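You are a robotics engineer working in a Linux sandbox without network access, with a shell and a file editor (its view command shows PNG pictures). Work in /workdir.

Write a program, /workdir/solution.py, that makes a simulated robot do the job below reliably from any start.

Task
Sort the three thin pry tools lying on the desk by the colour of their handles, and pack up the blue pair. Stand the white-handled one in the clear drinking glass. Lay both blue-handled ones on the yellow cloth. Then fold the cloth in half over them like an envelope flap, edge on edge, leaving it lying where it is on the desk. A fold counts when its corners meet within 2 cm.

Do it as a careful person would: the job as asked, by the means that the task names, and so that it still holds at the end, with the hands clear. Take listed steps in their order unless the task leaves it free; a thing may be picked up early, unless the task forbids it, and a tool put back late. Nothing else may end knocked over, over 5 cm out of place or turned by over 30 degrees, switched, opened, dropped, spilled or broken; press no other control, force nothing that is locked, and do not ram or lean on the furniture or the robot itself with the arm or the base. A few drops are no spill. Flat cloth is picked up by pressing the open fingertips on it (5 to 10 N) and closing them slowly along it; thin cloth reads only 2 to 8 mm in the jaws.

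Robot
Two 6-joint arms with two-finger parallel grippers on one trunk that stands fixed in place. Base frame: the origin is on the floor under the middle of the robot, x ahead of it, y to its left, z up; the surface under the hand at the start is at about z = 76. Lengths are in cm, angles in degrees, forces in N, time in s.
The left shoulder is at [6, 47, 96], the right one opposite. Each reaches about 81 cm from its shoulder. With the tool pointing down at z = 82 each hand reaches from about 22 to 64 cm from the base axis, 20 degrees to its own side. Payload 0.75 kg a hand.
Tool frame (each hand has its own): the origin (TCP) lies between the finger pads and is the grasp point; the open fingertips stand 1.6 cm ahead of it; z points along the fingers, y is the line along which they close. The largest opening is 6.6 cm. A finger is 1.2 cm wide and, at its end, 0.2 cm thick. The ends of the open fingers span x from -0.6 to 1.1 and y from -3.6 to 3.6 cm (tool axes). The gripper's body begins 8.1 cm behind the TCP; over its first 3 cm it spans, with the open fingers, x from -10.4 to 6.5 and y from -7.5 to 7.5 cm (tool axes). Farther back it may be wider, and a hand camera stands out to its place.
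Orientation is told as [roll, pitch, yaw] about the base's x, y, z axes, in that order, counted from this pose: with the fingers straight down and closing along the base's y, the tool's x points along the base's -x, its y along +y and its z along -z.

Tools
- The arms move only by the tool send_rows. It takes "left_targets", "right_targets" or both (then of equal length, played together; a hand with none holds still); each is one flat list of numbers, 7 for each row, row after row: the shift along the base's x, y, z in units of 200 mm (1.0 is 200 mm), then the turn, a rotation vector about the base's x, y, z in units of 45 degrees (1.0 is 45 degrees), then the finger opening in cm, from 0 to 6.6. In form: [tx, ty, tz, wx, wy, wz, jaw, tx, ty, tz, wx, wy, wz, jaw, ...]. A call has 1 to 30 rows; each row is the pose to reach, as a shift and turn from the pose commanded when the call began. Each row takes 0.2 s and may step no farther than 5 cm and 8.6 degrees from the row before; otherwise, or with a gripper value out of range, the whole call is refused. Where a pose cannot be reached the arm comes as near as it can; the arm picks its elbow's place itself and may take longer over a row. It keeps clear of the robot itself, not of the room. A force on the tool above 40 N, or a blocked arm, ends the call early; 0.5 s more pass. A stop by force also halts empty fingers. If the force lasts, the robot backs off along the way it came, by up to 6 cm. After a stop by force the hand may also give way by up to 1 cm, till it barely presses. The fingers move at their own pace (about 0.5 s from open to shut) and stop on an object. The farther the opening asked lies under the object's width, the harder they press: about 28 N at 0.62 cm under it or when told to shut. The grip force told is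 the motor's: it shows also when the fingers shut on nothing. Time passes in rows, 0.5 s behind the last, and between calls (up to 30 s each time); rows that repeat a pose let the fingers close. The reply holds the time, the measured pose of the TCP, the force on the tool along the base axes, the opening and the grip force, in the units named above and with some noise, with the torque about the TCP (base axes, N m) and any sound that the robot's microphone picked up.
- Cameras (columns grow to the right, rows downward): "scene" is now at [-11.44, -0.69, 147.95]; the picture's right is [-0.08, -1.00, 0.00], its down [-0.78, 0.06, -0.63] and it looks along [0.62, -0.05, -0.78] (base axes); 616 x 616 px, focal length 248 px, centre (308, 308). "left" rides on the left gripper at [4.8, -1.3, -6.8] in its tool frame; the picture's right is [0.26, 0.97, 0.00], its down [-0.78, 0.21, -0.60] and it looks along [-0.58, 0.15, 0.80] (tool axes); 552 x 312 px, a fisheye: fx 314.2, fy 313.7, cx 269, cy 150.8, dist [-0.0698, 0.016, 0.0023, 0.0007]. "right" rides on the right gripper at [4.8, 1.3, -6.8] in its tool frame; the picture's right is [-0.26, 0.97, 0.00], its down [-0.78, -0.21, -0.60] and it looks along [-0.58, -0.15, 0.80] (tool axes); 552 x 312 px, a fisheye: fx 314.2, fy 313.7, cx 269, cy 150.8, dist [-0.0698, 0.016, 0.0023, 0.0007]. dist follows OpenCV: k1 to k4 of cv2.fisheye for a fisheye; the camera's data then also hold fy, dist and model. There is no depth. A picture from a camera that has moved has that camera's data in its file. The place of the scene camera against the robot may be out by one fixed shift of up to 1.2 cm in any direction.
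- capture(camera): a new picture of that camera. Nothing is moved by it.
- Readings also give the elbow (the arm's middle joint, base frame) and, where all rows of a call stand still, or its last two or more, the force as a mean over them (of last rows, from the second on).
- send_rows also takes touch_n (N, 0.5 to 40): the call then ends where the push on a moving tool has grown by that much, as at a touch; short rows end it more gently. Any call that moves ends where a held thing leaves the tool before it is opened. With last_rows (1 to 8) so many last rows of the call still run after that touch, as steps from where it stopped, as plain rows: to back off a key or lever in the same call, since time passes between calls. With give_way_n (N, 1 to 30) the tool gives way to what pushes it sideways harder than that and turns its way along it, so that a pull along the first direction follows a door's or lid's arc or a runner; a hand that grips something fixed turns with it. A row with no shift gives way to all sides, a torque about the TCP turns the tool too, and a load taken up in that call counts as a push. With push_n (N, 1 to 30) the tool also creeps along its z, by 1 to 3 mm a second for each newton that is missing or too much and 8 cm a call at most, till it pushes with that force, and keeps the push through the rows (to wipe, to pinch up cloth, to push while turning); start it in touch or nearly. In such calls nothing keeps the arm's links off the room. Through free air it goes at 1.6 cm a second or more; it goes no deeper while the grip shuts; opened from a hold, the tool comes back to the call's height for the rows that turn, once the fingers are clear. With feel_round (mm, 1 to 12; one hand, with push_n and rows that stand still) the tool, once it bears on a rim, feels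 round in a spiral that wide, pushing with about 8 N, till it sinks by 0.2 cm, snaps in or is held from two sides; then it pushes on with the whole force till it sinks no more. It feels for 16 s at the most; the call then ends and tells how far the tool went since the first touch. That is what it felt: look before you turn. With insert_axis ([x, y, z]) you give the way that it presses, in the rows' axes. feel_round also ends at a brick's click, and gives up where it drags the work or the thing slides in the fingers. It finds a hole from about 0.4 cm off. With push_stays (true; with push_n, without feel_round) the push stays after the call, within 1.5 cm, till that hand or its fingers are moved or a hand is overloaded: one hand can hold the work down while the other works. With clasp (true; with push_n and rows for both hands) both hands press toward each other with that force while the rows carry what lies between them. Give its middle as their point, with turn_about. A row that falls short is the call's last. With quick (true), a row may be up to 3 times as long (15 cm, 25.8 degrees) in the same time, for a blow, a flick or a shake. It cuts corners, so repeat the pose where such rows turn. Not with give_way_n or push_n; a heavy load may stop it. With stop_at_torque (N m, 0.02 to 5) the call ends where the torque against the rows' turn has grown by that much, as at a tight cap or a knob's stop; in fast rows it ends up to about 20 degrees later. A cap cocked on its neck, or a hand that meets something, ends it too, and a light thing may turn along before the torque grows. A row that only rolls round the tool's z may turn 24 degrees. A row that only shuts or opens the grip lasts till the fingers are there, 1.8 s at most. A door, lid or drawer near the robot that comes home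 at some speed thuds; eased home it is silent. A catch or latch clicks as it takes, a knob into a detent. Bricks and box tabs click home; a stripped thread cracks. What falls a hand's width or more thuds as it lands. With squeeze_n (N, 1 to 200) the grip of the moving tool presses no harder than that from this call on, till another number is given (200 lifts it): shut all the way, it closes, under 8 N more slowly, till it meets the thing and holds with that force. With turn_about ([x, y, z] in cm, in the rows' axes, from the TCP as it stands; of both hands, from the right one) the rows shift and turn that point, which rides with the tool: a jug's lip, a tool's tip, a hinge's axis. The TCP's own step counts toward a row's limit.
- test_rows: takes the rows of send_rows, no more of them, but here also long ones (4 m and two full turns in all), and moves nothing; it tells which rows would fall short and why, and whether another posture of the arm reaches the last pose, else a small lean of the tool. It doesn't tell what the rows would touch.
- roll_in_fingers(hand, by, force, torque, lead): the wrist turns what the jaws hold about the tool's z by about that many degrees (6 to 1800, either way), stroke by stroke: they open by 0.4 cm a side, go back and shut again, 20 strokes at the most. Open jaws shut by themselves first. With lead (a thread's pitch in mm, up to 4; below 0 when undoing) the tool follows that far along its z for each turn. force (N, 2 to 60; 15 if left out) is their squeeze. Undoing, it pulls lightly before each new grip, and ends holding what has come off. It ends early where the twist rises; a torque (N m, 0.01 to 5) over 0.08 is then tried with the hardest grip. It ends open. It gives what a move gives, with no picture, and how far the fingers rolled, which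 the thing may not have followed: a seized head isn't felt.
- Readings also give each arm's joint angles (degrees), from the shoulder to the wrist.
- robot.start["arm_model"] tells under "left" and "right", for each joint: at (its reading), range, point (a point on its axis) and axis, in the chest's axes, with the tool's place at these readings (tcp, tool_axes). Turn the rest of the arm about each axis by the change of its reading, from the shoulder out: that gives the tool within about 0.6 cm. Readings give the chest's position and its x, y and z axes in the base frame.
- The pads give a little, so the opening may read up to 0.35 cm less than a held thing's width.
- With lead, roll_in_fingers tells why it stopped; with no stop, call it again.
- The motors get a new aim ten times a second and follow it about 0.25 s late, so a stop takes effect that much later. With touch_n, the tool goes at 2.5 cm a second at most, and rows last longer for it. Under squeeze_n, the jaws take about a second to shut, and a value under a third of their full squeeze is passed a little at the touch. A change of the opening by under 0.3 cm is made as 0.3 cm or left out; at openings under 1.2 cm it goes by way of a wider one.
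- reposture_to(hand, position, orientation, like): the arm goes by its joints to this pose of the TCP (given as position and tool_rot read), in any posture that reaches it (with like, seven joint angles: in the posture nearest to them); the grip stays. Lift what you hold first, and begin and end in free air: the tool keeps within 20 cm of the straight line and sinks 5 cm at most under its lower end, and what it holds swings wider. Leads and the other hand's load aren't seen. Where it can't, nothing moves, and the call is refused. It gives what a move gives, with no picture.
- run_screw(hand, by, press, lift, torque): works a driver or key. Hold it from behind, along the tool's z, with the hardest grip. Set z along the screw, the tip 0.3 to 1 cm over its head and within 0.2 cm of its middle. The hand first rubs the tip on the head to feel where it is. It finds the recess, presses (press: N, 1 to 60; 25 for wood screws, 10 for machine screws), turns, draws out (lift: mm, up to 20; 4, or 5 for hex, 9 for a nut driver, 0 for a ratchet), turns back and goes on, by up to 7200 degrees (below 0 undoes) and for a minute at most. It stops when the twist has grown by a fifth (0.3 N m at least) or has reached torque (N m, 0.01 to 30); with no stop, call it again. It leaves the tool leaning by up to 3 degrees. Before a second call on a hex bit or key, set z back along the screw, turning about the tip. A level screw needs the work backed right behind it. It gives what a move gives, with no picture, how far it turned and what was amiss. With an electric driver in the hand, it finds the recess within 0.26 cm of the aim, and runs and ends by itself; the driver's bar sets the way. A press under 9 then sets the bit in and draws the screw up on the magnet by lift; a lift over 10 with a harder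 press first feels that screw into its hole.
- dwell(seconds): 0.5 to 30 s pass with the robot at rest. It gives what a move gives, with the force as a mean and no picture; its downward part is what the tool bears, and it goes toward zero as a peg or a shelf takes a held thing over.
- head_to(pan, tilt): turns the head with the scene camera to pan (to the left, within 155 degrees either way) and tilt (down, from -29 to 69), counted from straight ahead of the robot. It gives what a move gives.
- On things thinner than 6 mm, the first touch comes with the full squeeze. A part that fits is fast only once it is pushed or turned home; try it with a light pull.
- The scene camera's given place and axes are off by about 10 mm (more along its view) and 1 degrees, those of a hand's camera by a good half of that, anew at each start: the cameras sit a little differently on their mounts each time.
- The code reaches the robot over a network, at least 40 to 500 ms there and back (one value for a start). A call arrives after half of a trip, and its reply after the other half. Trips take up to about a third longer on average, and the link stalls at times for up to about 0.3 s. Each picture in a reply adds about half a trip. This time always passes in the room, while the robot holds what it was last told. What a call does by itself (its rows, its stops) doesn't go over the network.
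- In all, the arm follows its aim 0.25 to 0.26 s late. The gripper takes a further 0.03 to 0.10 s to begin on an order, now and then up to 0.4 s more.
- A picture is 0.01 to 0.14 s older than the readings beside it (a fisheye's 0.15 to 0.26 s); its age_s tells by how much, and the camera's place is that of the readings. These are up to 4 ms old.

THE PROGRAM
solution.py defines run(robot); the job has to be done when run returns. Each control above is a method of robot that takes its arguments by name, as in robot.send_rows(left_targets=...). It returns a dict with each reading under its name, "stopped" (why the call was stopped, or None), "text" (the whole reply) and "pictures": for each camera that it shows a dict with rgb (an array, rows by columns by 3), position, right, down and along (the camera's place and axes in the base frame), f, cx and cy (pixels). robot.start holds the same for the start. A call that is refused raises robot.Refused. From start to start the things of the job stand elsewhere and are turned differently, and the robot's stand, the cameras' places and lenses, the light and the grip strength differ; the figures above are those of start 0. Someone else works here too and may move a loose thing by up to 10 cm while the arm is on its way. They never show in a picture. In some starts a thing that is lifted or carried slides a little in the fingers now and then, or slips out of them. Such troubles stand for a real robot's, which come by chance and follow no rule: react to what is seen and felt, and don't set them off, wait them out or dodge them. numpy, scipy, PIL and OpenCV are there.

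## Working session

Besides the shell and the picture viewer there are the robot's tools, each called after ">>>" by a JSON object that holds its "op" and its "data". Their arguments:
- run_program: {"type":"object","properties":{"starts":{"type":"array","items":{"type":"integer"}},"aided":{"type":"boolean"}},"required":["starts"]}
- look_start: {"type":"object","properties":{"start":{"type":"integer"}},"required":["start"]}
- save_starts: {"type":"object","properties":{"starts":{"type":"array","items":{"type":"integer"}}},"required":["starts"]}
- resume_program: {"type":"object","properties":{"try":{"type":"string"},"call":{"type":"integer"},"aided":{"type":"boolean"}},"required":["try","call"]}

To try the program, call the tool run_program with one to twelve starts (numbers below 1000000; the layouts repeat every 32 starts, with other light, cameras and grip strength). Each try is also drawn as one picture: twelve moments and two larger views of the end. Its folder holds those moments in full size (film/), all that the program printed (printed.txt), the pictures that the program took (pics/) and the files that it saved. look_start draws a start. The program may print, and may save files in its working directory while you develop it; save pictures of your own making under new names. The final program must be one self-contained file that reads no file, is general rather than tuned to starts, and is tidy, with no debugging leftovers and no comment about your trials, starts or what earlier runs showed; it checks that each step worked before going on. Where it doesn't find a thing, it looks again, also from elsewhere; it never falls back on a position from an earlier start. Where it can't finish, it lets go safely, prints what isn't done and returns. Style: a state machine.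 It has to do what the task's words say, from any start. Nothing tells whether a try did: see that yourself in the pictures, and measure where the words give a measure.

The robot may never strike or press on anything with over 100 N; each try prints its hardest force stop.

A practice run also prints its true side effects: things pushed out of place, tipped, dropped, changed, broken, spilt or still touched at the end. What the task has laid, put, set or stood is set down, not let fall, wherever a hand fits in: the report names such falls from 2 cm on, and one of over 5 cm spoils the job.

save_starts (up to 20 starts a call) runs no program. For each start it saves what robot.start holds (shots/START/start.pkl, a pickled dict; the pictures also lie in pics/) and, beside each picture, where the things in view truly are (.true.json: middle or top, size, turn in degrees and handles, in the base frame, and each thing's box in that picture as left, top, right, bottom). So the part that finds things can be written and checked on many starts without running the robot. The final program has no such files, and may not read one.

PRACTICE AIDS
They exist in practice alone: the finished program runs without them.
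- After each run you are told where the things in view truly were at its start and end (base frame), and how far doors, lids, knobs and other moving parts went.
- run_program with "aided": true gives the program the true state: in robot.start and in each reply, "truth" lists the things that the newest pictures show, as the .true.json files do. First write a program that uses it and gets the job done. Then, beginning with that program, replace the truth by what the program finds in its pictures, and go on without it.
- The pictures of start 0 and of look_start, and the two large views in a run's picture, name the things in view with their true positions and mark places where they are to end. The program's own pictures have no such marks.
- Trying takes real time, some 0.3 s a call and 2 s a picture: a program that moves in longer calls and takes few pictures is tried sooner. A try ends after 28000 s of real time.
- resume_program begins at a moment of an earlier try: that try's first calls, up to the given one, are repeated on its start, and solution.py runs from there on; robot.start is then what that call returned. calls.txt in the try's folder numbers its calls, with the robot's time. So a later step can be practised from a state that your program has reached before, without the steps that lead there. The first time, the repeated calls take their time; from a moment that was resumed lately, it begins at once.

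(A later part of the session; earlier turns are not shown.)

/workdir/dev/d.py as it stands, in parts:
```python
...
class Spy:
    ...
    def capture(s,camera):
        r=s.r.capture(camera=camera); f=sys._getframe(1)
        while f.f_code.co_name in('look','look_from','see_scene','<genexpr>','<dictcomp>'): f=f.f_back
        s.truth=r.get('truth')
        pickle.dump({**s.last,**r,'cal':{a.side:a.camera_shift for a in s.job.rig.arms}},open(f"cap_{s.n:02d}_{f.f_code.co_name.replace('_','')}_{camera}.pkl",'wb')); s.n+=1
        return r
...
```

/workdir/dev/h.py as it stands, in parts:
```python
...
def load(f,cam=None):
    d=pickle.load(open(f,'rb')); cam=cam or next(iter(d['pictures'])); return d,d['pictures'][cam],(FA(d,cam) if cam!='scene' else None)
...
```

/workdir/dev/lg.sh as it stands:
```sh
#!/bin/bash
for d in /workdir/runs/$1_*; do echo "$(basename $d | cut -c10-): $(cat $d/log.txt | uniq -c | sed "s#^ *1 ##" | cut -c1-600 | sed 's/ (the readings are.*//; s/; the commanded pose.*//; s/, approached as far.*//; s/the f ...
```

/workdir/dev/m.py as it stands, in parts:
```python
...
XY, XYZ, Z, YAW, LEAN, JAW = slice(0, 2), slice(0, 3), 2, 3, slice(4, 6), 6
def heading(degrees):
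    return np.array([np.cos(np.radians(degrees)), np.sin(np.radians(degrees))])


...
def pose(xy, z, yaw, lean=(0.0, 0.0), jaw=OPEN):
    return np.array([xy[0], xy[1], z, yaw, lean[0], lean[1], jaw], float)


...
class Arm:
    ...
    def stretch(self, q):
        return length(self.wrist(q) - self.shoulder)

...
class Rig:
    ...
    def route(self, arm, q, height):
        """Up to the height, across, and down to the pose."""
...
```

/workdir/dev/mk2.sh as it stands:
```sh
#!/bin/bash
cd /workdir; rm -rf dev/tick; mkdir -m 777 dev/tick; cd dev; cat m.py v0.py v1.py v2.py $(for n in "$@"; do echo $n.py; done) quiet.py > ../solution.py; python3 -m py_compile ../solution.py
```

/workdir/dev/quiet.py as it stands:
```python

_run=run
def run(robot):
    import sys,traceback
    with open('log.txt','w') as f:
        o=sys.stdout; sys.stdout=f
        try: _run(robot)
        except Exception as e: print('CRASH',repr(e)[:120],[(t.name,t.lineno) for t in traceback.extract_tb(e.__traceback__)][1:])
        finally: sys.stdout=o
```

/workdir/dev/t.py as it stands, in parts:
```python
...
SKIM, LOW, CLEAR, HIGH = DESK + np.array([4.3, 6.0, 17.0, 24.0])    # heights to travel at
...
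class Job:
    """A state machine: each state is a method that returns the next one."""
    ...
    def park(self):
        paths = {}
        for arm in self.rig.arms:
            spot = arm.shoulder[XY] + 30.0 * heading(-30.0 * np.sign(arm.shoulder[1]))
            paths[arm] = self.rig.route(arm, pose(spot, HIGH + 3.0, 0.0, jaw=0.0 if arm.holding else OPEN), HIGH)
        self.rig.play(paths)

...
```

>>> {"op": "run_program", "data": {"starts": [587,619,651,683,715,747,978,1010,1042,1074,1106,1138], "aided": true}}

```text
start 587: the program ran to its end; ended at 542 s after 343 calls; force stops 0; side effects: none; picture: runs/066_start587/film.png
truly, at the start (base frame, cm): pry tool middle [59.6, -32.7, 76.4], turned -135.0 degrees; beaker top [64.8, -51.4, 77.2], turned 140.0 degrees; pry tool middle [56.0, -36.2, 76.4], turned -135.0 degrees; microfibre cloth middle [44.5, -61.9, 76.3], its own corners [[44.8, -38.3, 76.3], [21.8, -61.0, 76.4], [44.1, -84.4, 76.5], [67.0, -61.7, 76.7]], 100% lying open; pry tool middle [52.5, -39.8, 76.4], turned -135.0 degrees; right desk area top [44.5, -61.8, 76.0], turned -135.0 degrees; rinsing glass middle [64.8, -51.4, 80.6], turned 140.0 degrees
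truly, at the end (base frame, cm): pry tool middle [65.9, -51.2, 82.6], turned 125.0 degrees; beaker top [64.8, -51.4, 77.2], turned 140.0 degrees; microfibre cloth middle [38.3, -55.8, 76.7], its own corners [[46.0, -39.1, 76.3], [22.1, -60.4, 76.3], [21.0, -60.2, 77.1], [45.1, -39.3, 77.6]], 54% lying open; pry tool middle [36.9, -56.4, 76.8], turned -60.0 degrees; right desk area top [44.5, -61.8, 76.0], turned -135.0 degrees
truly, parts that move: task lamp switch slides from 0 (shut) to 7 (open) mm: 0 at the start, 0 to 0 on the way, 0 at the end; start button slides from 0 (shut) to 3 (open) mm: -0 at the start, -0 to -0 on the way, -0 at the end; b button slides from 0 (shut) to 3 (open) mm: -0 at the start, -0 to -0 on the way, -0 at the end; joystick turns from 0 (shut) to -12 (open) degrees: -0 at the start, -0 to -0 on the way, -0 at the end; arcade control panel turns from 0 (shut) to 75 (open) degrees: -0 at the start, -0 to -0 on the way, -0 at the end; select button slides from 0 (shut) to 3 (open) mm: -0 at the start, -0 to -0 on the way, -0 at the end; a button slides from 0 (shut) to 3 (open) mm: -0 at the start, -0 to -0 on the way, -0 at the end; r button slides from 0 (shut) to 3 (open) mm: -0 at the start, -0 to -0 on the way, -0 at the end

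start 619: the program ran to its end; ended at 491 s after 371 calls; force stops 0; side effects: none; picture: runs/066_start619/film.png
truly, at the start (base frame, cm): pry tool middle [59.6, -32.7, 76.4], turned -135.0 degrees; beaker top [64.8, -51.4, 77.2], turned 140.0 degrees; pry tool middle [56.0, -36.2, 76.4], turned -135.0 degrees; microfibre cloth middle [44.5, -61.9, 76.3], its own corners [[44.8, -38.3, 76.3], [21.8, -61.0, 76.4], [44.1, -84.4, 76.5], [67.0, -61.7, 76.7]], 100% lying open; pry tool middle [52.5, -39.8, 76.4], turned -135.0 degrees; right desk area top [44.5, -61.8, 76.0], turned -135.0 degrees
truly, at the end (base frame, cm): pry tool middle [65.9, -51.0, 82.6], turned 178.0 degrees; beaker top [64.8, -51.4, 77.2], turned 140.0 degrees; microfibre cloth middle [38.2, -56.0, 76.8], its own corners [[46.5, -39.6, 76.3], [22.0, -60.3, 76.3], [21.0, -59.7, 76.9], [46.3, -40.3, 76.9]], 52% lying open; right desk area top [44.5, -61.8, 76.0], turned -135.0 degrees
truly, parts that move: start button slides from 0 (shut) to 3 (open) mm: -0 at the start, -0 to -0 on the way, -0 at the end; joystick turns from 0 (shut) to -12 (open) degrees: -0 at the start, -0 to -0 on the way, -0 at the end; arcade control panel turns from 0 (shut) to 75 (open) degrees: -0 at the start, -0 to -0 on the way, -0 at the end; task lamp switch slides from 0 (shut) to 7 (open) mm: 0 at the start, 0 to 0 on the way, 0 at the end; select button slides from 0 (shut) to 3 (open) mm: -0 at the start, -0 to -0 on the way, -0 at the end; coin button slides from 0 (shut) to 3 (open) mm: -0 at the start, -0 to -0 on the way, -0 at the end; b button slides from 0 (shut) to 3 (open) mm: -0 at the start, -0 to -0 on the way, -0 at the end; a button slides from 0 (shut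) to 3 (open) mm: -0 at the start, -0 to -0 on the way, -0 at the end

start 651: the program ran to its end; ended at 389 s after 361 calls; force stops 0; side effects: none; picture: runs/066_start651/film.png
truly, at the start (base frame, cm): pry tool middle [59.6, -32.7, 76.4], turned -135.0 degrees; beaker top [64.8, -51.4, 77.2], turned 140.0 degrees; pry tool middle [56.0, -36.2, 76.4], turned -135.0 degrees; microfibre cloth middle [44.5, -61.9, 76.3], its own corners [[44.8, -38.3, 76.3], [21.8, -61.0, 76.4], [44.1, -84.4, 76.5], [67.0, -61.7, 76.7]], 100% lying open; pry tool middle [52.5, -39.8, 76.4], turned -135.0 degrees; right desk area top [44.5, -61.8, 76.0], turned -135.0 degrees; rinsing glass middle [64.8, -51.4, 80.6], turned 140.0 degrees
truly, at the end (base frame, cm): pry tool middle [66.1, -51.4, 82.6], turned 131.0 degrees; beaker top [64.8, -51.4, 77.2], turned 140.0 degrees; pry tool middle [40.2, -59.4, 76.8], turned -60.0 degrees; microfibre cloth middle [38.1, -55.4, 76.8], its own corners [[46.1, -39.1, 76.3], [21.9, -60.1, 76.4], [20.9, -59.3, 77.0], [45.7, -39.4, 77.7]], 52% lying open; pry tool middle [38.3, -56.7, 76.8], turned -62.0 degrees; right desk area top [44.5, -61.8, 76.0], turned -135.0 degrees
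truly, parts that move: task lamp switch slides from 0 (shut) to 7 (open) mm: 0 at the start, 0 to 0 on the way, 0 at the end; start button slides from 0 (shut) to 3 (open) mm: -0 at the start, -0 to -0 on the way, -0 at the end; select button slides from 0 (shut) to 3 (open) mm: -0 at the start, -0 to -0 on the way, -0 at the end; b button slides from 0 (shut) to 3 (open) mm: -0 at the start, -0 to -0 on the way, -0 at the end; joystick turns from 0 (shut) to -12 (open) degrees: -0 at the start, -0 to -0 on the way, -0 at the end; arcade control panel turns from 0 (shut) to 75 (open) degrees: -0 at the start, -0 to -0 on the way, -0 at the end; y button slides from 0 (shut) to 3 (open) mm: -0 at the start, -0 to -0 on the way, -0 at the end; x button slides from 0 (shut) to 3 (open) mm: -0 at the start, -0 to -0 on the way, -0 at the end

start 683: the program ran to its end; ended at 429 s after 334 calls; force stops 0; side effects: none; picture: runs/066_start683/film.png
truly, at the start (base frame, cm): pry tool middle [59.6, -32.7, 76.4], turned -135.0 degrees; beaker top [64.8, -51.4, 77.2], turned 140.0 degrees; pry tool middle [56.0, -36.2, 76.4], turned -135.0 degrees; microfibre cloth middle [44.5, -61.9, 76.3], its own corners [[44.8, -38.3, 76.3], [21.8, -61.0, 76.4], [44.1, -84.4, 76.5], [67.0, -61.7, 76.7]], 100% lying open; pry tool middle [52.5, -39.8, 76.4], turned -135.0 degrees; right desk area top [44.5, -61.8, 76.0], turned -135.0 degrees
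truly, at the end (base frame, cm): pry tool middle [65.9, -51.1, 82.6], turned 129.0 degrees; beaker top [64.8, -51.4, 77.2], turned 140.0 degrees; pry tool middle [38.6, -58.7, 76.8], turned -62.0 degrees; microfibre cloth middle [38.2, -56.1, 76.8], its own corners [[46.4, -39.5, 76.3], [22.0, -60.3, 76.3], [21.0, -60.3, 77.1], [46.1, -40.5, 77.3]], 52% lying open; right desk area top [44.5, -61.8, 76.0], turned -135.0 degrees
truly, parts that move: start button slides from 0 (shut) to 3 (open) mm: -0 at the start, -0 to -0 on the way, -0 at the end; select button slides from 0 (shut) to 3 (open) mm: -0 at the start, -0 to -0 on the way, -0 at the end; b button slides from 0 (shut) to 3 (open) mm: -0 at the start, -0 to -0 on the way, -0 at the end; a button slides from 0 (shut) to 3 (open) mm: -0 at the start, -0 to -0 on the way, -0 at the end; joystick turns from 0 (shut) to -12 (open) degrees: -0 at the start, -0 to -0 on the way, -0 at the end; arcade control panel turns from 0 (shut) to 75 (open) degrees: -0 at the start, -0 to -0 on the way, -0 at the end; y button slides from 0 (shut) to 3 (open) mm: -0 at the start, -0 to -0 on the way, -0 at the end; x button slides from 0 (shut) to 3 (open) mm: -0 at the start, -0 to -0 on the way, -0 at the end

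start 715: the program ran to its end; ended at 450 s after 375 calls; force stops 0; side effects: none; picture: runs/066_start715/film.png
truly, at the start (base frame, cm): pry tool middle [59.6, -32.7, 76.4], turned -135.0 degrees; beaker top [64.8, -51.4, 77.2], turned 140.0 degrees; pry tool middle [56.0, -36.2, 76.4], turned -135.0 degrees; microfibre cloth middle [44.5, -61.9, 76.3], its own corners [[44.8, -38.3, 76.3], [21.8, -61.0, 76.4], [44.1, -84.4, 76.5], [67.0, -61.7, 76.7]], 100% lying open; pry tool middle [52.5, -39.8, 76.4], turned -135.0 degrees; right desk area top [44.5, -61.8, 76.0], turned -135.0 degrees
truly, at the end (base frame, cm): pry tool middle [65.9, -51.1, 82.6], turned 134.0 degrees; beaker top [64.8, -51.4, 77.2], turned 140.0 degrees; microfibre cloth middle [38.1, -55.9, 76.8], its own corners [[45.8, -39.1, 76.3], [22.0, -60.5, 76.3], [21.0, -60.4, 77.0], [45.6, -40.2, 78.0]], 52% lying open; pry tool middle [38.0, -56.3, 76.8], turned -62.0 degrees; right desk area top [44.5, -61.8, 76.0], turned -135.0 degrees
truly, parts that move: start button slides from 0 (shut) to 3 (open) mm: -0 at the start, -0 to -0 on the way, -0 at the end; b button slides from 0 (shut) to 3 (open) mm: -0 at the start, -0 to -0 on the way, -0 at the end; joystick turns from 0 (shut) to -12 (open) degrees: -0 at the start, -0 to -0 on the way, -0 at the end; a button slides from 0 (shut) to 3 (open) mm: -0 at the start, -0 to -0 on the way, -0 at the end; arcade control panel turns from 0 (shut) to 75 (open) degrees: -0 at the start, -0 to -0 on the way, -0 at the end; y button slides from 0 (shut) to 3 (open) mm: -0 at the start, -0 to -0 on the way, -0 at the end; x button slides from 0 (shut) to 3 (open) mm: -0 at the start, -0 to -0 on the way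, -0 at the end; l button slides from 0 (shut) to 3 (open) mm: -0 at the start, -0 to -0 on the way, -0 at the end

start 747: the program ran to its end; ended at 11 s after 7 calls; force stops 0; side effects: none; picture: runs/066_start747/film.png
truly, at the start (base frame, cm): pry tool middle [59.6, -32.7, 76.4], turned -135.0 degrees; beaker top [64.9, -51.4, 77.2], turned 140.0 degrees; pry tool middle [56.0, -36.2, 76.4], turned -135.0 degrees; microfibre cloth middle [44.5, -61.9, 76.3], its own corners [[44.8, -38.2, 76.3], [21.8, -61.0, 76.4], [44.1, -84.4, 76.5], [67.0, -61.7, 76.7]], 100% lying open; pry tool middle [52.5, -39.8, 76.4], turned -135.0 degrees; right desk area top [44.6, -61.8, 76.0], turned -135.0 degrees
truly, at the end (base frame, cm): pry tool middle [59.6, -32.7, 76.4], turned -135.0 degrees; beaker top [64.9, -51.4, 77.2], turned 140.0 degrees; pry tool middle [56.0, -36.2, 76.4], turned -135.0 degrees; microfibre cloth middle [44.5, -61.9, 76.3], its own corners [[44.8, -38.2, 76.3], [21.8, -61.0, 76.4], [44.1, -84.4, 76.5], [67.0, -61.7, 76.7]], 100% lying open; pry tool middle [52.5, -39.8, 76.4], turned -135.0 degrees; right desk area top [44.6, -61.8, 76.0], turned -135.0 degrees

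start 978: the program ran to its end; ended at 469 s after 327 calls; force stops 0; side effects: none; picture: runs/066_start978/film.png
truly, at the start (base frame, cm): pry tool middle [59.6, -32.7, 76.4], turned -135.0 degrees; beaker top [64.9, -49.8, 77.2], turned 30.0 degrees; pry tool middle [56.0, -36.2, 76.4], turned -135.0 degrees; microfibre cloth middle [44.5, -61.9, 76.3], its own corners [[44.8, -38.3, 76.3], [21.8, -61.0, 76.4], [44.1, -84.4, 76.5], [67.0, -61.7, 76.7]], 100% lying open; pry tool middle [52.5, -39.8, 76.4], turned -135.0 degrees; right desk area top [44.5, -61.8, 76.0], turned -135.0 degrees
truly, at the end (base frame, cm): pry tool middle [65.4, -48.7, 82.6], turned 57.0 degrees; beaker top [64.9, -49.8, 77.2], turned 30.0 degrees; pry tool middle [39.0, -58.1, 76.8], turned -43.0 degrees; microfibre cloth middle [38.9, -55.9, 76.7], its own corners [[45.5, -39.3, 76.3], [22.2, -61.4, 76.4], [21.9, -59.2, 76.5], [46.2, -39.1, 77.5]], 53% lying open; pry tool middle [36.8, -56.1, 76.8], turned -44.0 degrees; right desk area top [44.5, -61.8, 76.0], turned -135.0 degrees; rinsing glass middle [64.9, -49.8, 80.6], turned 30.0 degrees
truly, parts that move: start button slides from 0 (shut) to 3 (open) mm: -0 at the start, -0 to -0 on the way, -0 at the end; select button slides from 0 (shut) to 3 (open) mm: -0 at the start, -0 to -0 on the way, -0 at the end; b button slides from 0 (shut) to 3 (open) mm: -0 at the start, -0 to -0 on the way, -0 at the end; joystick turns from 0 (shut) to -12 (open) degrees: -0 at the start, -0 to -0 on the way, -0 at the end; arcade control panel turns from 0 (shut) to 75 (open) degrees: -0 at the start, -0 to -0 on the way, -0 at the end; y button slides from 0 (shut) to 3 (open) mm: -0 at the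 start, -0 to -0 on the way, -0 at the end; a button slides from 0 (shut) to 3 (open) mm: -0 at the start, -0 to -0 on the way, -0 at the end; r button slides from 0 (shut) to 3 (open) mm: -0 at the start, -0 to -0 on the way, -0 at the end

start 1010: the program ran to its end; ended at 419 s after 330 calls; force stops 0; side effects: none; picture: runs/066_start1010/film.png
truly, at the start (base frame, cm): pry tool middle [59.6, -32.7, 76.4], turned -135.0 degrees; beaker top [64.9, -49.8, 77.2], turned 30.0 degrees; pry tool middle [56.0, -36.2, 76.4], turned -135.0 degrees; microfibre cloth middle [44.5, -61.9, 76.3], its own corners [[44.8, -38.3, 76.3], [21.8, -61.0, 76.4], [44.1, -84.4, 76.5], [67.0, -61.7, 76.7]], 100% lying open; pry tool middle [52.5, -39.8, 76.4], turned -135.0 degrees; right desk area top [44.5, -61.8, 76.0], turned -135.0 degrees; rinsing glass middle [64.9, -49.8, 80.6], turned 30.0 degrees
truly, at the end (base frame, cm): pry tool middle [65.2, -48.6, 82.6], turned 170.0 degrees; beaker top [64.9, -49.8, 77.2], turned 30.0 degrees; microfibre cloth middle [38.7, -55.7, 76.7], its own corners [[45.2, -39.0, 76.3], [22.3, -61.4, 76.4], [21.7, -59.4, 76.8], [45.7, -38.9, 77.6]], 52% lying open; right desk area top [44.5, -61.8, 76.0], turned -135.0 degrees; rinsing glass middle [64.9, -49.8, 80.6], turned 30.0 degrees
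truly, parts that move: task lamp switch slides from 0 (shut) to 7 (open) mm: 0 at the start, 0 to 0 on the way, 0 at the end; start button slides from 0 (shut) to 3 (open) mm: -0 at the start, -0 to -0 on the way, -0 at the end; joystick turns from 0 (shut) to -12 (open) degrees: -0 at the start, -0 to -0 on the way, -0 at the end; arcade control panel turns from 0 (shut) to 75 (open) degrees: -0 at the start, -0 to -0 on the way, -0 at the end; select button slides from 0 (shut) to 3 (open) mm: -0 at the start, -0 to -0 on the way, -0 at the end; b button slides from 0 (shut) to 3 (open) mm: -0 at the start, -0 to -0 on the way, -0 at the end; a button slides from 0 (shut) to 3 (open) mm: -0 at the start, -0 to -0 on the way, -0 at the end; r button slides from 0 (shut) to 3 (open) mm: -0 at the start, -0 to -0 on the way, -0 at the end

start 1042: the program ran to its end; ended at 443 s after 332 calls; force stops 0; side effects: none; picture: runs/066_start1042/film.png
truly, at the start (base frame, cm): pry tool middle [59.6, -32.7, 76.4], turned -135.0 degrees; beaker top [64.9, -49.8, 77.2], turned 30.0 degrees; pry tool middle [56.0, -36.2, 76.4], turned -135.0 degrees; microfibre cloth middle [44.5, -61.9, 76.3], its own corners [[44.8, -38.3, 76.3], [21.8, -61.0, 76.4], [44.1, -84.4, 76.5], [67.0, -61.7, 76.7]], 100% lying open; pry tool middle [52.5, -39.8, 76.4], turned -135.0 degrees; right desk area top [44.5, -61.8, 76.0], turned -135.0 degrees; rinsing glass middle [64.9, -49.8, 80.6], turned 30.0 degrees
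truly, at the end (base frame, cm): pry tool middle [65.5, -48.7, 82.6], turned 114.0 degrees; beaker top [64.9, -49.8, 77.2], turned 30.0 degrees; pry tool middle [39.4, -57.1, 76.8], turned -45.0 degrees; microfibre cloth middle [39.1, -56.3, 76.7], its own corners [[45.7, -39.2, 76.3], [21.9, -61.0, 76.4], [22.3, -60.5, 77.0], [46.6, -39.8, 77.3]], 51% lying open; right desk area top [44.5, -61.8, 76.0], turned -135.0 degrees; rinsing glass middle [64.9, -49.8, 80.6], turned 30.0 degrees
truly, parts that move: task lamp switch slides from 0 (shut) to 7 (open) mm: 0 at the start, 0 to 0 on the way, 0 at the end; joystick turns from 0 (shut) to -12 (open) degrees: -0 at the start, -0 to -0 on the way, -0 at the end; arcade control panel turns from 0 (shut) to 75 (open) degrees: -0 at the start, -0 to -0 on the way, -0 at the end; start button slides from 0 (shut) to 3 (open) mm: -0 at the start, -0 to -0 on the way, -0 at the end; select button slides from 0 (shut) to 3 (open) mm: -0 at the start, -0 to -0 on the way, -0 at the end; b button slides from 0 (shut) to 3 (open) mm: -0 at the start, -0 to -0 on the way, -0 at the end; a button slides from 0 (shut) to 3 (open) mm: -0 at the start, -0 to -0 on the way, -0 at the end; r button slides from 0 (shut) to 3 (open) mm: -0 at the start, -0 to -0 on the way, -0 at the end

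start 1074: the program ran to its end; ended at 504 s after 347 calls; force stops 0; side effects: none; picture: runs/066_start1074/film.png
truly, at the start (base frame, cm): pry tool middle [59.6, -32.7, 76.4], turned -135.0 degrees; beaker top [64.9, -49.8, 77.2], turned 30.0 degrees; pry tool middle [56.0, -36.2, 76.4], turned -135.0 degrees; microfibre cloth middle [44.5, -61.9, 76.3], its own corners [[44.8, -38.3, 76.3], [21.8, -61.0, 76.4], [44.1, -84.4, 76.5], [67.0, -61.7, 76.7]], 100% lying open; pry tool middle [52.5, -39.8, 76.4], turned -135.0 degrees; right desk area top [44.5, -61.8, 76.0], turned -135.0 degrees; rinsing glass middle [64.9, -49.8, 80.6], turned 30.0 degrees
truly, at the end (base frame, cm): pry tool middle [65.8, -49.1, 82.6], turned 166.0 degrees; beaker top [64.9, -49.8, 77.2], turned 30.0 degrees; pry tool middle [36.4, -55.9, 76.8], turned -47.0 degrees; microfibre cloth middle [38.7, -56.0, 76.8], its own corners [[46.5, -39.6, 76.3], [22.0, -60.5, 76.4], [22.2, -59.2, 76.9], [48.0, -40.4, 76.9]], 49% lying open; right desk area top [44.5, -61.8, 76.0], turned -135.0 degrees; rinsing glass middle [64.9, -49.8, 80.6], turned 30.0 degrees
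truly, parts that move: task lamp switch slides from 0 (shut) to 7 (open) mm: 0 at the start, 0 to 0 on the way, 0 at the end; joystick turns from 0 (shut) to -12 (open) degrees: -0 at the start, -0 to -0 on the way, -0 at the end; arcade control panel turns from 0 (shut) to 75 (open) degrees: -0 at the start, -0 to -0 on the way, -0 at the end; start button slides from 0 (shut) to 3 (open) mm: -0 at the start, -0 to -0 on the way, -0 at the end; select button slides from 0 (shut) to 3 (open) mm: -0 at the start, -0 to -0 on the way, -0 at the end; b button slides from 0 (shut) to 3 (open) mm: -0 at the start, -0 to -0 on the way, -0 at the end; a button slides from 0 (shut) to 3 (open) mm: -0 at the start, -0 to -0 on the way, -0 at the end; r button slides from 0 (shut) to 3 (open) mm: -0 at the start, -0 to -0 on the way, -0 at the end

start 1106: the program ran to its end; ended at 413 s after 343 calls; force stops 0; side effects: none; picture: runs/066_start1106/film.png
truly, at the start (base frame, cm): pry tool middle [59.6, -32.7, 76.4], turned -135.0 degrees; beaker top [64.9, -49.8, 77.2], turned 30.0 degrees; pry tool middle [56.0, -36.2, 76.4], turned -135.0 degrees; microfibre cloth middle [44.5, -61.9, 76.3], its own corners [[44.8, -38.3, 76.3], [21.8, -61.0, 76.4], [44.1, -84.4, 76.5], [67.0, -61.7, 76.7]], 100% lying open; pry tool middle [52.5, -39.8, 76.4], turned -135.0 degrees; right desk area top [44.5, -61.8, 76.0], turned -135.0 degrees; rinsing glass middle [64.9, -49.8, 80.6], turned 30.0 degrees
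truly, at the end (base frame, cm): pry tool middle [65.6, -48.9, 82.6], turned -168.0 degrees; beaker top [64.9, -49.8, 77.2], turned 30.0 degrees; microfibre cloth middle [38.9, -55.7, 76.7], its own corners [[45.6, -39.0, 76.3], [21.9, -60.8, 76.4], [21.8, -58.7, 76.5], [46.5, -39.1, 77.4]], 53% lying open; right desk area top [44.5, -61.8, 76.0], turned -135.0 degrees
truly, parts that move: task lamp switch slides from 0 (shut) to 7 (open) mm: 0 at the start, 0 to 0 on the way, 0 at the end; start button slides from 0 (shut) to 3 (open) mm: -0 at the start, -0 to -0 on the way, -0 at the end; joystick turns from 0 (shut) to -12 (open) degrees: -0 at the start, -0 to -0 on the way, -0 at the end; arcade control panel turns from 0 (shut) to 75 (open) degrees: -0 at the start, -0 to -0 on the way, -0 at the end; select button slides from 0 (shut) to 3 (open) mm: -0 at the start, -0 to -0 on the way, -0 at the end; b button slides from 0 (shut) to 3 (open) mm: -0 at the start, -0 to -0 on the way, -0 at the end; a button slides from 0 (shut) to 3 (open) mm: -0 at the start, -0 to -0 on the way, -0 at the end; r button slides from 0 (shut) to 3 (open) mm: -0 at the start, -0 to -0 on the way, -0 at the end

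start 1138: the program ran to its end; ended at 480 s after 362 calls; force stops 0; side effects: none; picture: runs/066_start1138/film.png
truly, at the start (base frame, cm): pry tool middle [59.6, -32.7, 76.4], turned -135.0 degrees; beaker top [64.9, -49.8, 77.2], turned 30.0 degrees; pry tool middle [56.0, -36.2, 76.4], turned -135.0 degrees; microfibre cloth middle [44.5, -61.9, 76.3], its own corners [[44.8, -38.3, 76.3], [21.8, -61.0, 76.4], [44.1, -84.4, 76.5], [67.0, -61.7, 76.7]], 100% lying open; pry tool middle [52.5, -39.8, 76.4], turned -135.0 degrees; right desk area top [44.5, -61.8, 76.0], turned -135.0 degrees; rinsing glass middle [64.9, -49.8, 80.6], turned 30.0 degrees
truly, at the end (base frame, cm): pry tool middle [64.0, -50.4, 82.6], turned 60.0 degrees; beaker top [64.9, -49.8, 77.2], turned 30.0 degrees; microfibre cloth middle [38.7, -55.7, 76.7], its own corners [[45.3, -38.9, 76.3], [22.3, -61.3, 76.4], [21.6, -59.8, 76.8], [45.5, -38.7, 76.9]], 52% lying open; right desk area top [44.5, -61.8, 76.0], turned -135.0 degrees; rinsing glass middle [64.9, -49.8, 80.6], turned 30.0 degrees
truly, parts that move: task lamp switch slides from 0 (shut) to 7 (open) mm: 0 at the start, 0 to 0 on the way, 0 at the end; start button slides from 0 (shut) to 3 (open) mm: -0 at the start, -0 to -0 on the way, -0 at the end; select button slides from 0 (shut) to 3 (open) mm: -0 at the start, -0 to -0 on the way, -0 at the end; b button slides from 0 (shut) to 3 (open) mm: -0 at the start, -0 to -0 on the way, -0 at the end; joystick turns from 0 (shut) to -12 (open) degrees: -0 at the start, -0 to -0 on the way, -0 at the end; a button slides from 0 (shut) to 3 (open) mm: -0 at the start, -0 to -0 on the way, -0 at the end; arcade control panel turns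 from 0 (shut) to 75 (open) degrees: -0 at the start, -0 to -0 on the way, -0 at the end; y button slides from 0 (shut) to 3 (open) mm: -0 at the start, -0 to -0 on the way, -0 at the end
```

```bash
cd /workdir; bash dev/lg.sh 066 | sed 's/ al [^g]* g0/ g0/; s/tip \[[^]]*\]//g; s/fmax.*//; s/drag \[[^]]*\] \[[^]]*\]//g; s/\[2[4-7][^]]*\]//g' | awk -F: '{print $1%32, $0}' | sort -n | cut -c1-400
```

```text
11 587: 11 short1=3.4 g0.65/0/0.7 arch [1.3 0.1] held  [3.5 -2.3 2.7]  LAID  [1.5 -4.5 1.7] 30.4 5.0  g0.45/0/0.0 arch [1.5 0.2] [0.4 -3.7 0.] held [0.9 -2. 2.9] [-0.8 -0.8 0.8]  LAID [-0.4 -0.8 1.3] [-0.9 -0.7 0.8] 1.6 1.4  Done. 
11 619: 6 short1=3.4 g0.57/0/0.7 arch [2. 0.1] held  [3.5 -2.7 2.9]  LAID  [1.9 -5. 1.4] 30.5 5.5  g0.51/0/0.0 arch [2.1 -0.] [1.4 -4.4 -0.1] held [1.1 -1.9 2.8] [-1. -0.4 0.6]  LAID [0.4 -0.6 0.6] [-1.1 -0.4 0.6] 0.9 1.3  Done. 
11 651: 8 short1=3.4 g0.81/0/0.7 arch [1.2 -0.1] held  [3.5 -1.6 3.]  LAID  [2.1 -4.8 1.7] 30.5 5.5  g0.39/0/0.0 arch [1.5 -0.1] [0.9 -3.9 0.1] held [1. -2. 2.7] [-1.3 -0.1 0.6]  LAID [-0.1 -0.5 1.4] [-1.3 -0.1 0.6] 1.5 1.4  Done. 
11 683: 9 short1=3.4 g0.51/0/0.7 arch [1.8 0.1] held  [3.8 -1.6 2.9]  LAID  [2.3 -4.3 1.9] 30.5 5.3  g0.51/-0/0.0 arch [2. -0.] [0.8 -3.4 -0.1] held [1.1 -2.1 2.9] [-0.6 -0.7 0.8]  LAID [0.5 -0.9 1.] [-0.7 -0.7 0.8] 1.4 1.3  Done. 
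11 715: 7 short1=3.4 g0.78/0/0.7 arch [1.3 0.2] held  [4.1 -1.8 3.1]  LAID  [1.7 -4.2 1.6] 29.6 4.8  g0.54/0/0.0 arch [1.3 0.3] [1. -3.6 0.] held [1. -2. 2.8] [-0.7 -0.7 0.7]  LAID [0.7 -0.9 1.7] [-0.7 -0.7 0.7] 2.0 1.2  Done. 
11 747: 10 short1=3.4 look_round: stopped in row 15 (left hand): the arm was blocked 5 look_round: left hand out of reach parking: left hand out of reach Not done: stand the white tool in the glass; lay both blue tools on the cloth; fold the cloth 
18 1010: 5 short1=3.4 g0.54/0/0.7 arch [0.9 1.1] held  [3.7 -0.2 1.9]  LAID  [1.4 -3. 2.] 29.8 3.8  g0.54/0/0.0 arch [1. 1.1] [-0.2 -2.2 0.4] held [1.5 -1.6 3.3] [-1.8 1. 0.5]  LAID [0.3 0.4 1.3] [-1.8 1. 0.4] 1.4 2.1  Done. 
18 1042: 3 short1=3.4 g0.5/0/0.7 arch [1.6 0.2] held  [3.5 -0.2 2.7]  LAID  [2.2 -2. 2.1] 30.2 3.7  g0.25/0/0.0 arch [1.8 0.2] [1. -1.2 0.5] held [1.9 -1.4 3.] [-0.2 0.7 0.6]  LAID [1.1 0.2 1.] [-0.1 0.6 0.6] 1.5 0.9  Done. 
18 1074: 0 short1=3.4 g0.29/0/0.7 arch [2. 0.1] held  [3.8 -0.1 2.6]  LAID  [2.4 -4.8 0.9] 30.2 5.4  g0.55/0/0.0 arch [2.1 0.1] [1.9 -4.1 -0.1] held [1.4 -1.6 3.] [-0.7 1.1 0.5]  LAID [1.6 0.5 0.6] [-0.8 1. 0.5] 1.8 1.4  Done. 
18 1106: 4 short1=3.4 g0.56/0/0.7 arch [1.8 0.2] held  [3.5 -0.2 2.8]  LAID  [0.9 -2.4 1.6] 29.5 3.0  g0.59/0/0.0 arch [1.8 0.1] [0.2 -1.8 0.2] held [1.7 -1.7 3.1] [-1.7 1.3 0.2]  LAID [0.7 0.6 1.1] [-1.6 1.4 0.1] 1.4 2.1  Done. 
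18 1138: 2 short1=3.4 g0.65/0/0.7 arch [0.7 1.1] held  [3.7 0. 2.]  LAID  [2.1 -3.6 2.] 30.1 4.6  g0.53/0/0.0 arch [0.9 1.] [0.3 -2.5 0.2] held [1.3 -1.8 3.1] [-1.4 0.6 0.4]  LAID [0. 0.3 0.6] [-1.6 0.6 0.4] 0.7 1.7  Done. 
18 978: 1 short1=3.4 g0.25/0/0.7 arch [1.6 1.] held  [3.5 -0.4 2.3]  LAID  [0.9 -3. 1.3] 29.2 3.4  g0.53/0/0.0 arch [1.6 1.] [0.4 -2.4 0.] held [1.4 -1.7 3.] [-1.8 1.3 0.1]  LAID [0.4 0.6 1.2] [-1.8 1.3 0.1] 1.4 2.2  Done. 
```

```bash
cd /workdir; cat runs/066_start747/log.txt | cut -c1-400; cat runs/066_start747/calls.txt; ls runs/066_start747 runs/066_start747/*/
```

```text
10 short1=3.4
look_round: stopped in row 15 (left hand): the arm was blocked; the commanded pose is now the measured one
look_round: left hand out of reach, approached as far as the arm can
look_round: left hand out of reach, approached as far as the arm can
look_round: left hand out of reach, approached as far as the arm can
look_round: left hand out of reach, approached as far as the arm can
look_round: left hand out of reach, approached as far as the arm can
parking: left hand out of reach, approached as far as the arm can
Not done: stand the white tool in the glass; lay both blue tools on the cloth; fold the cloth
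fmax 0
1 4.3 s send_rows
2 5.3 s send_rows
3 6.3 s send_rows
4 7.3 s send_rows
5 8.4 s send_rows
6 9.4 s send_rows
7 10.4 s send_rows
runs/066_start747:
calls.txt
film
film.png
log.txt
pics
printed.txt
solution.py

runs/066_start747/film/:
00_0s.png
01_0s.png
02_5s.png
03_5s.png
04_5s.png
05_5s.png
06_10s.png
07_10s.png
08_10s.png
09_10s.png
10_11s.png
11_11s.png

runs/066_start747/pics/:
000_left.json
000_left.png
000_right.json
000_right.png
000_scene.json
000_scene.png
```

View /workdir/runs/066_start747/film.png

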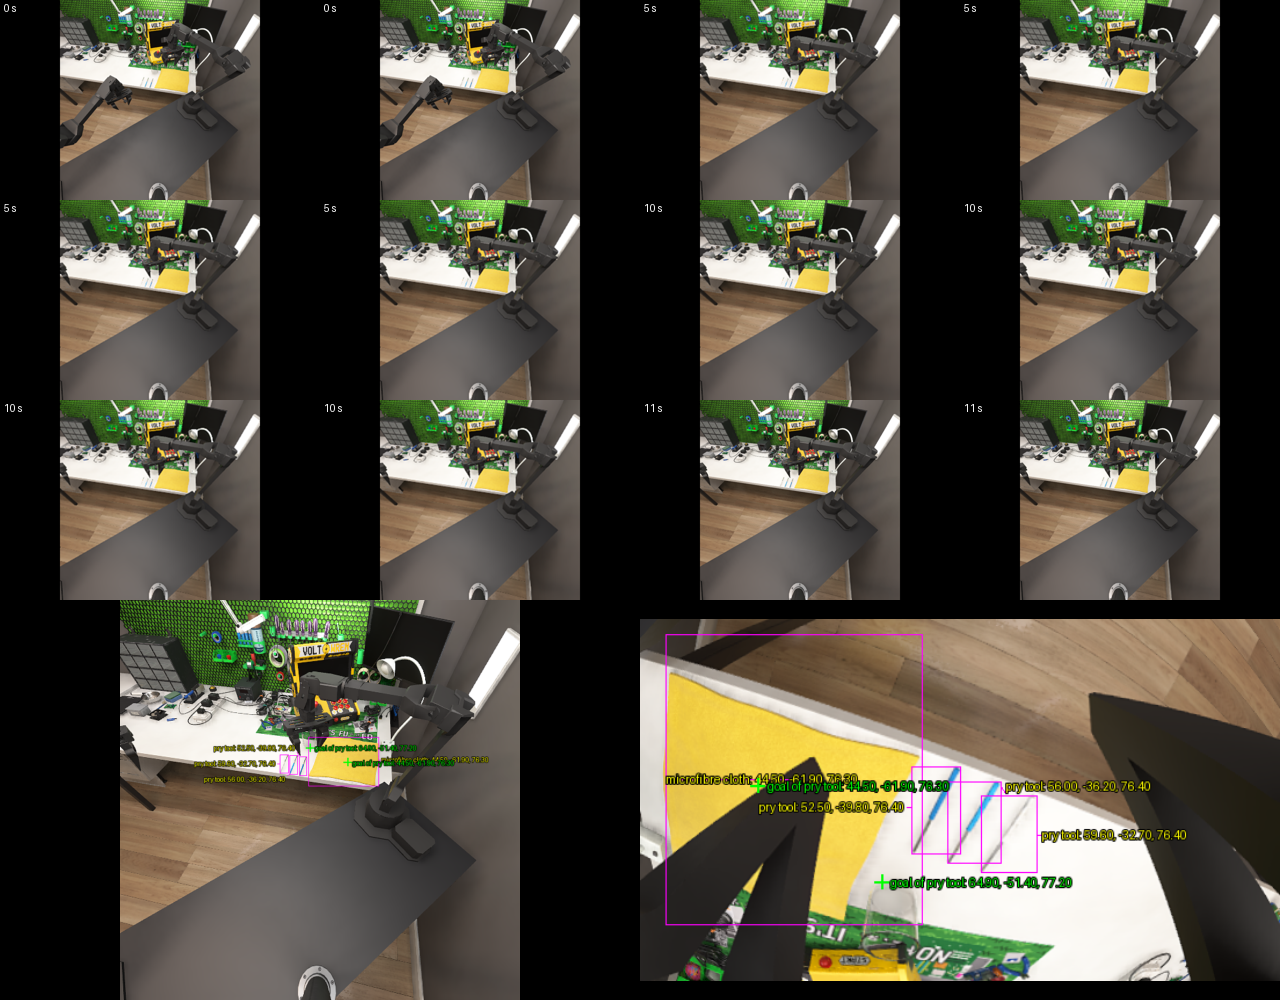

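>>> {"op": "save_starts", "data": {"starts": [747,715,683,651,619,587,978,1010]}}

```text
shots/747: start.pkl, pics/000_scene.true.json, pics/000_right.true.json, pics/000_left.true.json
shots/715: start.pkl, pics/000_scene.true.json, pics/000_right.true.json, pics/000_left.true.json
shots/683: start.pkl, pics/000_scene.true.json, pics/000_right.true.json, pics/000_left.true.json
shots/651: start.pkl, pics/000_scene.true.json, pics/000_right.true.json, pics/000_left.true.json
shots/619: start.pkl, pics/000_scene.true.json, pics/000_right.true.json, pics/000_left.true.json
shots/587: start.pkl, pics/000_scene.true.json, pics/000_right.true.json, pics/000_left.true.json
shots/978: start.pkl, pics/000_scene.true.json, pics/000_right.true.json, pics/000_left.true.json
shots/1010: start.pkl, pics/000_scene.true.json, pics/000_right.true.json, pics/000_left.true.json
```

```bash
cd /workdir; python3 - <<'E'
import pickle,glob,numpy as np
rows=[]
for f in glob.glob('shots/*/start.pkl'):
    n=int(f.split('/')[1]); s=pickle.load(open(f,'rb'))
    rows.append((n%32,n,s['left_position'],s['left_tool_rot'],s['left_joint angles'],s['right_position'],s['right_tool_rot']))
for r in sorted(rows):
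    if r[0] in (11,18) or r[1]<4: print(*r)
print(len(rows))
s=pickle.load(open('shots/747/start.pkl','rb')); print(s['arm_model']['left'])
E
grep -h "blocked" runs/*/log.txt runs/*/printed.txt | sort | uniq -c | sort -rn | head
```

```text
0 0 [36.81, 25.74, 108.81] [0.4, 0.5, 0.0] [34.6, 3.6, 0.0, 80.3, 0.0, 96.8, 34.5] [34.97, -5.71, 100.29] [-0.8, 0.5, 0.0]
1 1 [38.71, 25.42, 105.78] [0.5, 0.4, 0.0] [33.5, 6.6, 0.0, 82.1, -0.1, 91.9, 33.4] [35.09, -4.53, 98.38] [-0.5, 0.4, 0.1]
2 2 [35.38, 22.42, 107.27] [0.5, 0.5, 0.0] [39.9, 5.2, 0.0, 81.2, 0.0, 94.4, 39.9] [34.71, -6.81, 99.79] [-0.7, 0.5, 0.1]
3 3 [33.82, 24.64, 107.36] [0.4, 0.4, 0.0] [38.8, -0.1, 0.0, 87.6, 0.0, 93.2, 38.7] [35.0, -5.3, 101.82] [-0.7, 0.4, 0.0]
11 11 [28.84, -2.32, 95.52] [0.8, 0.4, -0.1] [65.2, 42.6, 0.0, 44.7, 0.0, 93.6, 65.0] [35.64, -41.34, 108.82] [-0.2, 0.4, 0.1]
11 203 [35.34, -0.79, 95.49] [0.8, 0.5, -0.1] [58.5, 49.8, 0.0, 31.2, 0.0, 99.9, 58.3] [33.45, -47.66, 102.09] [-0.1, 0.5, 0.2]
11 587 [28.44, -5.44, 95.5] [0.8, 0.3, -0.1] [66.8, 58.5, 0.0, 14.3, 0.0, 108.1, 66.7] [36.42, -46.38, 106.43] [-0.1, 0.5, 0.1]
11 619 [28.46, -5.19, 95.46] [0.9, 0.3, -0.1] [66.7, 55.4, 0.0, 20.4, 0.0, 105.1, 66.6] [29.98, -34.4, 106.23] [-0.3, 0.3, 0.1]
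11 651 [35.34, -0.8, 95.48] [0.8, 0.5, -0.1] [58.5, 49.8, 0.0, 31.2, 0.0, 99.9, 58.3] [34.0, -37.08, 99.24] [-0.3, 0.4, 0.1]
11 683 [28.65, -4.05, 95.48] [0.9, 0.4, -0.1] [66.1, 48.7, 0.0, 33.4, 0.0, 98.9, 65.9] [27.79, -38.15, 103.1] [-0.1, 0.2, 0.1]
11 715 [28.89, -2.07, 99.6] [0.9, 0.4, -0.1] [65.0, 43.9, 0.0, 34.4, 0.0, 102.7, 64.9] [25.28, -38.22, 106.31] [-0.1, 0.2, 0.1]
11 747 [28.34, -5.44, 93.47] [2.6, 1.1, 0.0] [66.9, 63.2, 0.0, 8.9, 0.0, 110.8, 66.8] [29.78, -43.64, 109.01] [-0.2, 0.3, 0.1]
18 18 [28.6, -4.57, 95.54] [0.9, 0.3, -0.1] [66.3, 51.1, 0.0, 28.7, 0.0, 101.1, 66.2] [30.42, -41.4, 98.69] [-0.1, 0.4, 0.1]
18 210 [28.63, -4.33, 95.5] [0.9, 0.4, -0.1] [66.2, 50.0, 0.0, 30.8, 0.0, 100.1, 66.1] [30.7, -46.83, 99.83] [0.0, 0.3, -0.3]
18 978 [35.4, -0.31, 97.89] [0.8, 0.4, -0.1] [58.2, 50.4, 0.0, 25.5, 0.0, 105.0, 58.0] [31.14, -46.13, 108.63] [0.0, 0.4, 0.1]
18 1010 [28.67, -3.9, 95.48] [0.9, 0.4, -0.1] [66.0, 48.1, 0.0, 34.5, 0.0, 98.4, 65.8] [30.3, -37.07, 100.98] [-0.1, 0.3, 0.1]
60
{'at': [66.91, 63.23, 0.0, 8.85, 0.03, 110.79, 66.82], 'range': [[-175.0, 175.0], [-104.0, 70.0], [0.0, 0.0], [2.0, 178.0], [-175.0, 175.0], [-105.0, 126.0], [-175.0, 175.0]], 'point': [[6.0, 47.0, -4.81], [6.0, 47.0, 0.0], [6.0, 47.0, 0.0], [17.55, 19.89, 8.2], [25.02, 2.39, 14.35], [28.75, -6.37, 17.43], [28.54, -5.88, 6.97]], 'axis': [[0.0, 0.0, -1.0], [0.9199, 0.3921, 0.0], [0.0, 0.0, 0.0], [0.9199, 0.3921, 0.0], [-0.3731, 0.8753, -0.3077], [0.92, 0.392, -0.0006], [0.0202, -0.0459, 0.9987]], 'slides': [False, False, False, False, False, False, False], 'tcp': [28.35, -5.45, -2.52], 'tool_axes': [[-0.9998, 0.0006, 0.0194], [0.0015, 0.9989, 0.0459], [-0.0194, 0.0459, -0.9988]]}
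      1 look_round: stopped in row 15 (left hand): the arm was blocked; the commanded pose is now the measured one
```

```bash
cd /workdir
cat > dev/e16.py <<'E'

def run(robot):
    job=Job(robot); rig=job.rig; L=rig.arms[0]
    send=robot.send_rows
    class R:
        start=robot.start; Refused=robot.Refused
        def __getattr__(s,k): return getattr(robot,k)
        def send_rows(s,**k):
            r=send(**k); print(len(k.get('left_targets',[]))//7,r['stopped'],r['left_position'],r['left_tool_rot'],r['left_joint angles'],r['left_ft_force'],r['left_elbow'],[q for q in r if 'reach' in q]); s.text=r['text']; return r
    rig.robot=R()
    spot=L.shoulder[XY]+30*heading(-30); path=rig.route(L,pose(spot,HIGH+3,0.),HIGH)
    print(np.round([np.r_[q[:6],L.stretch(q)] for q in [L.aim]+path],1))
    print(robot.test_rows(left_targets=L.rows(path))['text'][:600])
    for i in range(2):
        try: job.park()
        except Setback as e: print('SB',e)
        print(rig.robot.text[:900] if i==0 else '')
    path=rig.route(L,pose(spot,HIGH+3,0.),HIGH)
    print(robot.test_rows(left_targets=L.rows(path))['text'][:900])
    robot.head_to(pan=20,tilt=40); robot.capture(camera='scene')
E
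bash dev/mk2.sh t e16; echo ok
```

```text
ok
```

>>> {"op": "run_program", "data": {"starts": [747], "aided": true}}

```text
start 747: the program ran to its end; ended at 8 s after 6 calls; force stops 0; side effects: none; picture: runs/068_start747/film.png
truly, at the start (base frame, cm): pry tool middle [59.6, -32.7, 76.4], turned -135.0 degrees; beaker top [64.9, -51.4, 77.2], turned 140.0 degrees; pry tool middle [56.0, -36.2, 76.4], turned -135.0 degrees; microfibre cloth middle [44.5, -61.9, 76.3], its own corners [[44.8, -38.2, 76.3], [21.8, -61.0, 76.4], [44.1, -84.4, 76.5], [67.0, -61.7, 76.7]], 100% lying open; pry tool middle [52.5, -39.8, 76.4], turned -135.0 degrees; right desk area top [44.6, -61.8, 76.0], turned -135.0 degrees
truly, at the end (base frame, cm): pry tool middle [59.6, -32.7, 76.4], turned -135.0 degrees; beaker top [64.9, -51.4, 77.2], turned 140.0 degrees; pry tool middle [56.0, -36.2, 76.4], turned -135.0 degrees; microfibre cloth middle [44.5, -61.9, 76.3], its own corners [[44.8, -38.2, 76.3], [21.8, -61.0, 76.4], [44.1, -84.4, 76.5], [67.0, -61.7, 76.7]], 100% lying open; pry tool middle [52.5, -39.8, 76.4], turned -135.0 degrees
```

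```bash
cd /workdir; cat runs/067_start747/log.txt; ls runs/067_start747/pics
```

```text
cat: runs/067_start747/log.txt: No such file or directory
ls: cannot access 'runs/067_start747/pics': No such file or directory
```

```bash
cd /workdir; cat runs/068_start747/log.txt; ls runs/068_start747/pics
```

```text
[[ 2.830e+01 -5.400e+00  9.190e+01 -0.000e+00 -1.100e+00  2.600e+00
   6.060e+01]
 [ 2.770e+01 -4.000e+00  9.390e+01 -0.000e+00 -1.100e+00  2.600e+00
   5.980e+01]
 [ 2.710e+01 -2.600e+00  9.590e+01 -0.000e+00 -1.100e+00  2.600e+00
   5.910e+01]
 [ 2.660e+01 -1.300e+00  9.800e+01 -0.000e+00 -1.100e+00  2.600e+00
   5.850e+01]
 [ 2.600e+01  1.000e-01  1.000e+02 -0.000e+00 -1.100e+00  2.600e+00
   5.800e+01]
 [ 2.650e+01  3.000e+00  1.003e+02 -0.000e+00 -1.000e+00  2.400e+00
   5.590e+01]
 [ 2.710e+01  5.900e+00  1.005e+02 -0.000e+00 -9.000e-01  2.100e+00
   5.380e+01]
 [ 2.760e+01  8.800e+00  1.008e+02 -0.000e+00 -8.000e-01  1.900e+00
   5.190e+01]
 [ 2.820e+01  1.170e+01  1.011e+02 -0.000e+00 -7.000e-01  1.700e+00
   5.010e+01]
 [ 2.870e+01  1.460e+01  1.014e+02 -0.000e+00 -6.000e-01  1.400e+00
   4.840e+01]
 [ 2.920e+01  1.750e+01  1.016e+02 -0.000e+00 -5.000e-01  1.200e+00
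   4.680e+01]
 [ 2.980e+01  2.040e+01  1.019e+02 -0.000e+00 -4.000e-01  9.000e-01
   4.540e+01]
 [ 3.030e+01  2.330e+01  1.022e+02 -0.000e+00 -3.000e-01  7.000e-01
   4.410e+01]
 [ 3.090e+01  2.620e+01  1.025e+02 -0.000e+00 -2.000e-01  5.000e-01
   4.300e+01]
 [ 3.140e+01  2.910e+01  1.027e+02 -0.000e+00 -1.000e-01  2.000e-01
   4.210e+01]
 [ 3.200e+01  3.200e+01  1.030e+02  0.000e+00  0.000e+00  0.000e+00
   4.140e+01]]
every row is in reach
15 stopped in row 15 (left hand): the arm was blocked; the commanded pose is now the measured one [48.07, 17.92, 108.28] [-1.1, 0.2, 0.0] [34.2, 51.5, 0.0, 1.0, 1.3, 127.1, 35.0] [-13.6, 8.2, -10.9] [28.51, 31.7, 110.0] []
SB stopped in row 15 (left hand): the arm was blocked; the commanded pose is now the measured one
time_s: 4.6
left_position: [48.07, 17.92, 108.28]
left_tool_rot: [-1.1, 0.2, 0.0]
left_ft_force: [-13.6, 8.2, -10.9]
left_wrist_torque: [0.24, 0.4, -0.05]
left_finger_gap: 6.59
left_finger_force: 0.1
left_joint angles: [34.2, 51.5, 0.0, 1.0, 1.3, 127.1, 35.0]
left_elbow: [28.51, 31.7, 110.0]
right_position: [31.71, -32.18, 104.51]
right_tool_rot: [-0.2, 0.0, 0.3]
right_ft_force: [-0.8, -0.7, -0.6]
right_wrist_torque: [-0.02, 0.05, 0.02]
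right_finger_gap: 6.59
right_finger_force: 0.0
right_joint angles: [30.0, -11.6, 0.0, 105.6, -0.1, 86.1, 29.7]
right_elbow: [5.8, -47.09, 126.59]
left joints allow a turn about the tool's z of: [0.0, 0.0]
right joints allow a turn about the tool's z of: [140.0, -200.0]
chest position: [-0.01, 0.0, 96.0]
chest axes: [[1.0, 0.0, 0.0], [0.0, 1.0, 0.0], [0.0, 0.0, 1.0]]
head pan, tilt: [-34.3, 52.4]
stops so far: 1
stopped in row 15 (left hand): the arm was b
8 None [48.07, 17.91, 108.26] [-1.1, 0.3, 0.0] [34.2, 51.5, 0.0, 1.0, 1.3, 127.1, 35.0] [-11.2, 7.9, -8.5] [28.51, 31.7, 110.0] ['left hand out of reach, approached as far as the arm can']
SB left hand out of reach, approached as far as the arm can

left hand would fall short: row 1, 2, 3, 4, 5, 6, 7, 8 (row 1: joint 3, 5 at its end (1 is at the shoulder); short by 2.7 cm and 0.0 degrees; another posture of the arm reaches the last pose)
000_left.json
000_left.png
000_right.json
000_right.png
000_scene.json
000_scene.png
007_scene.json
007_scene.png
```

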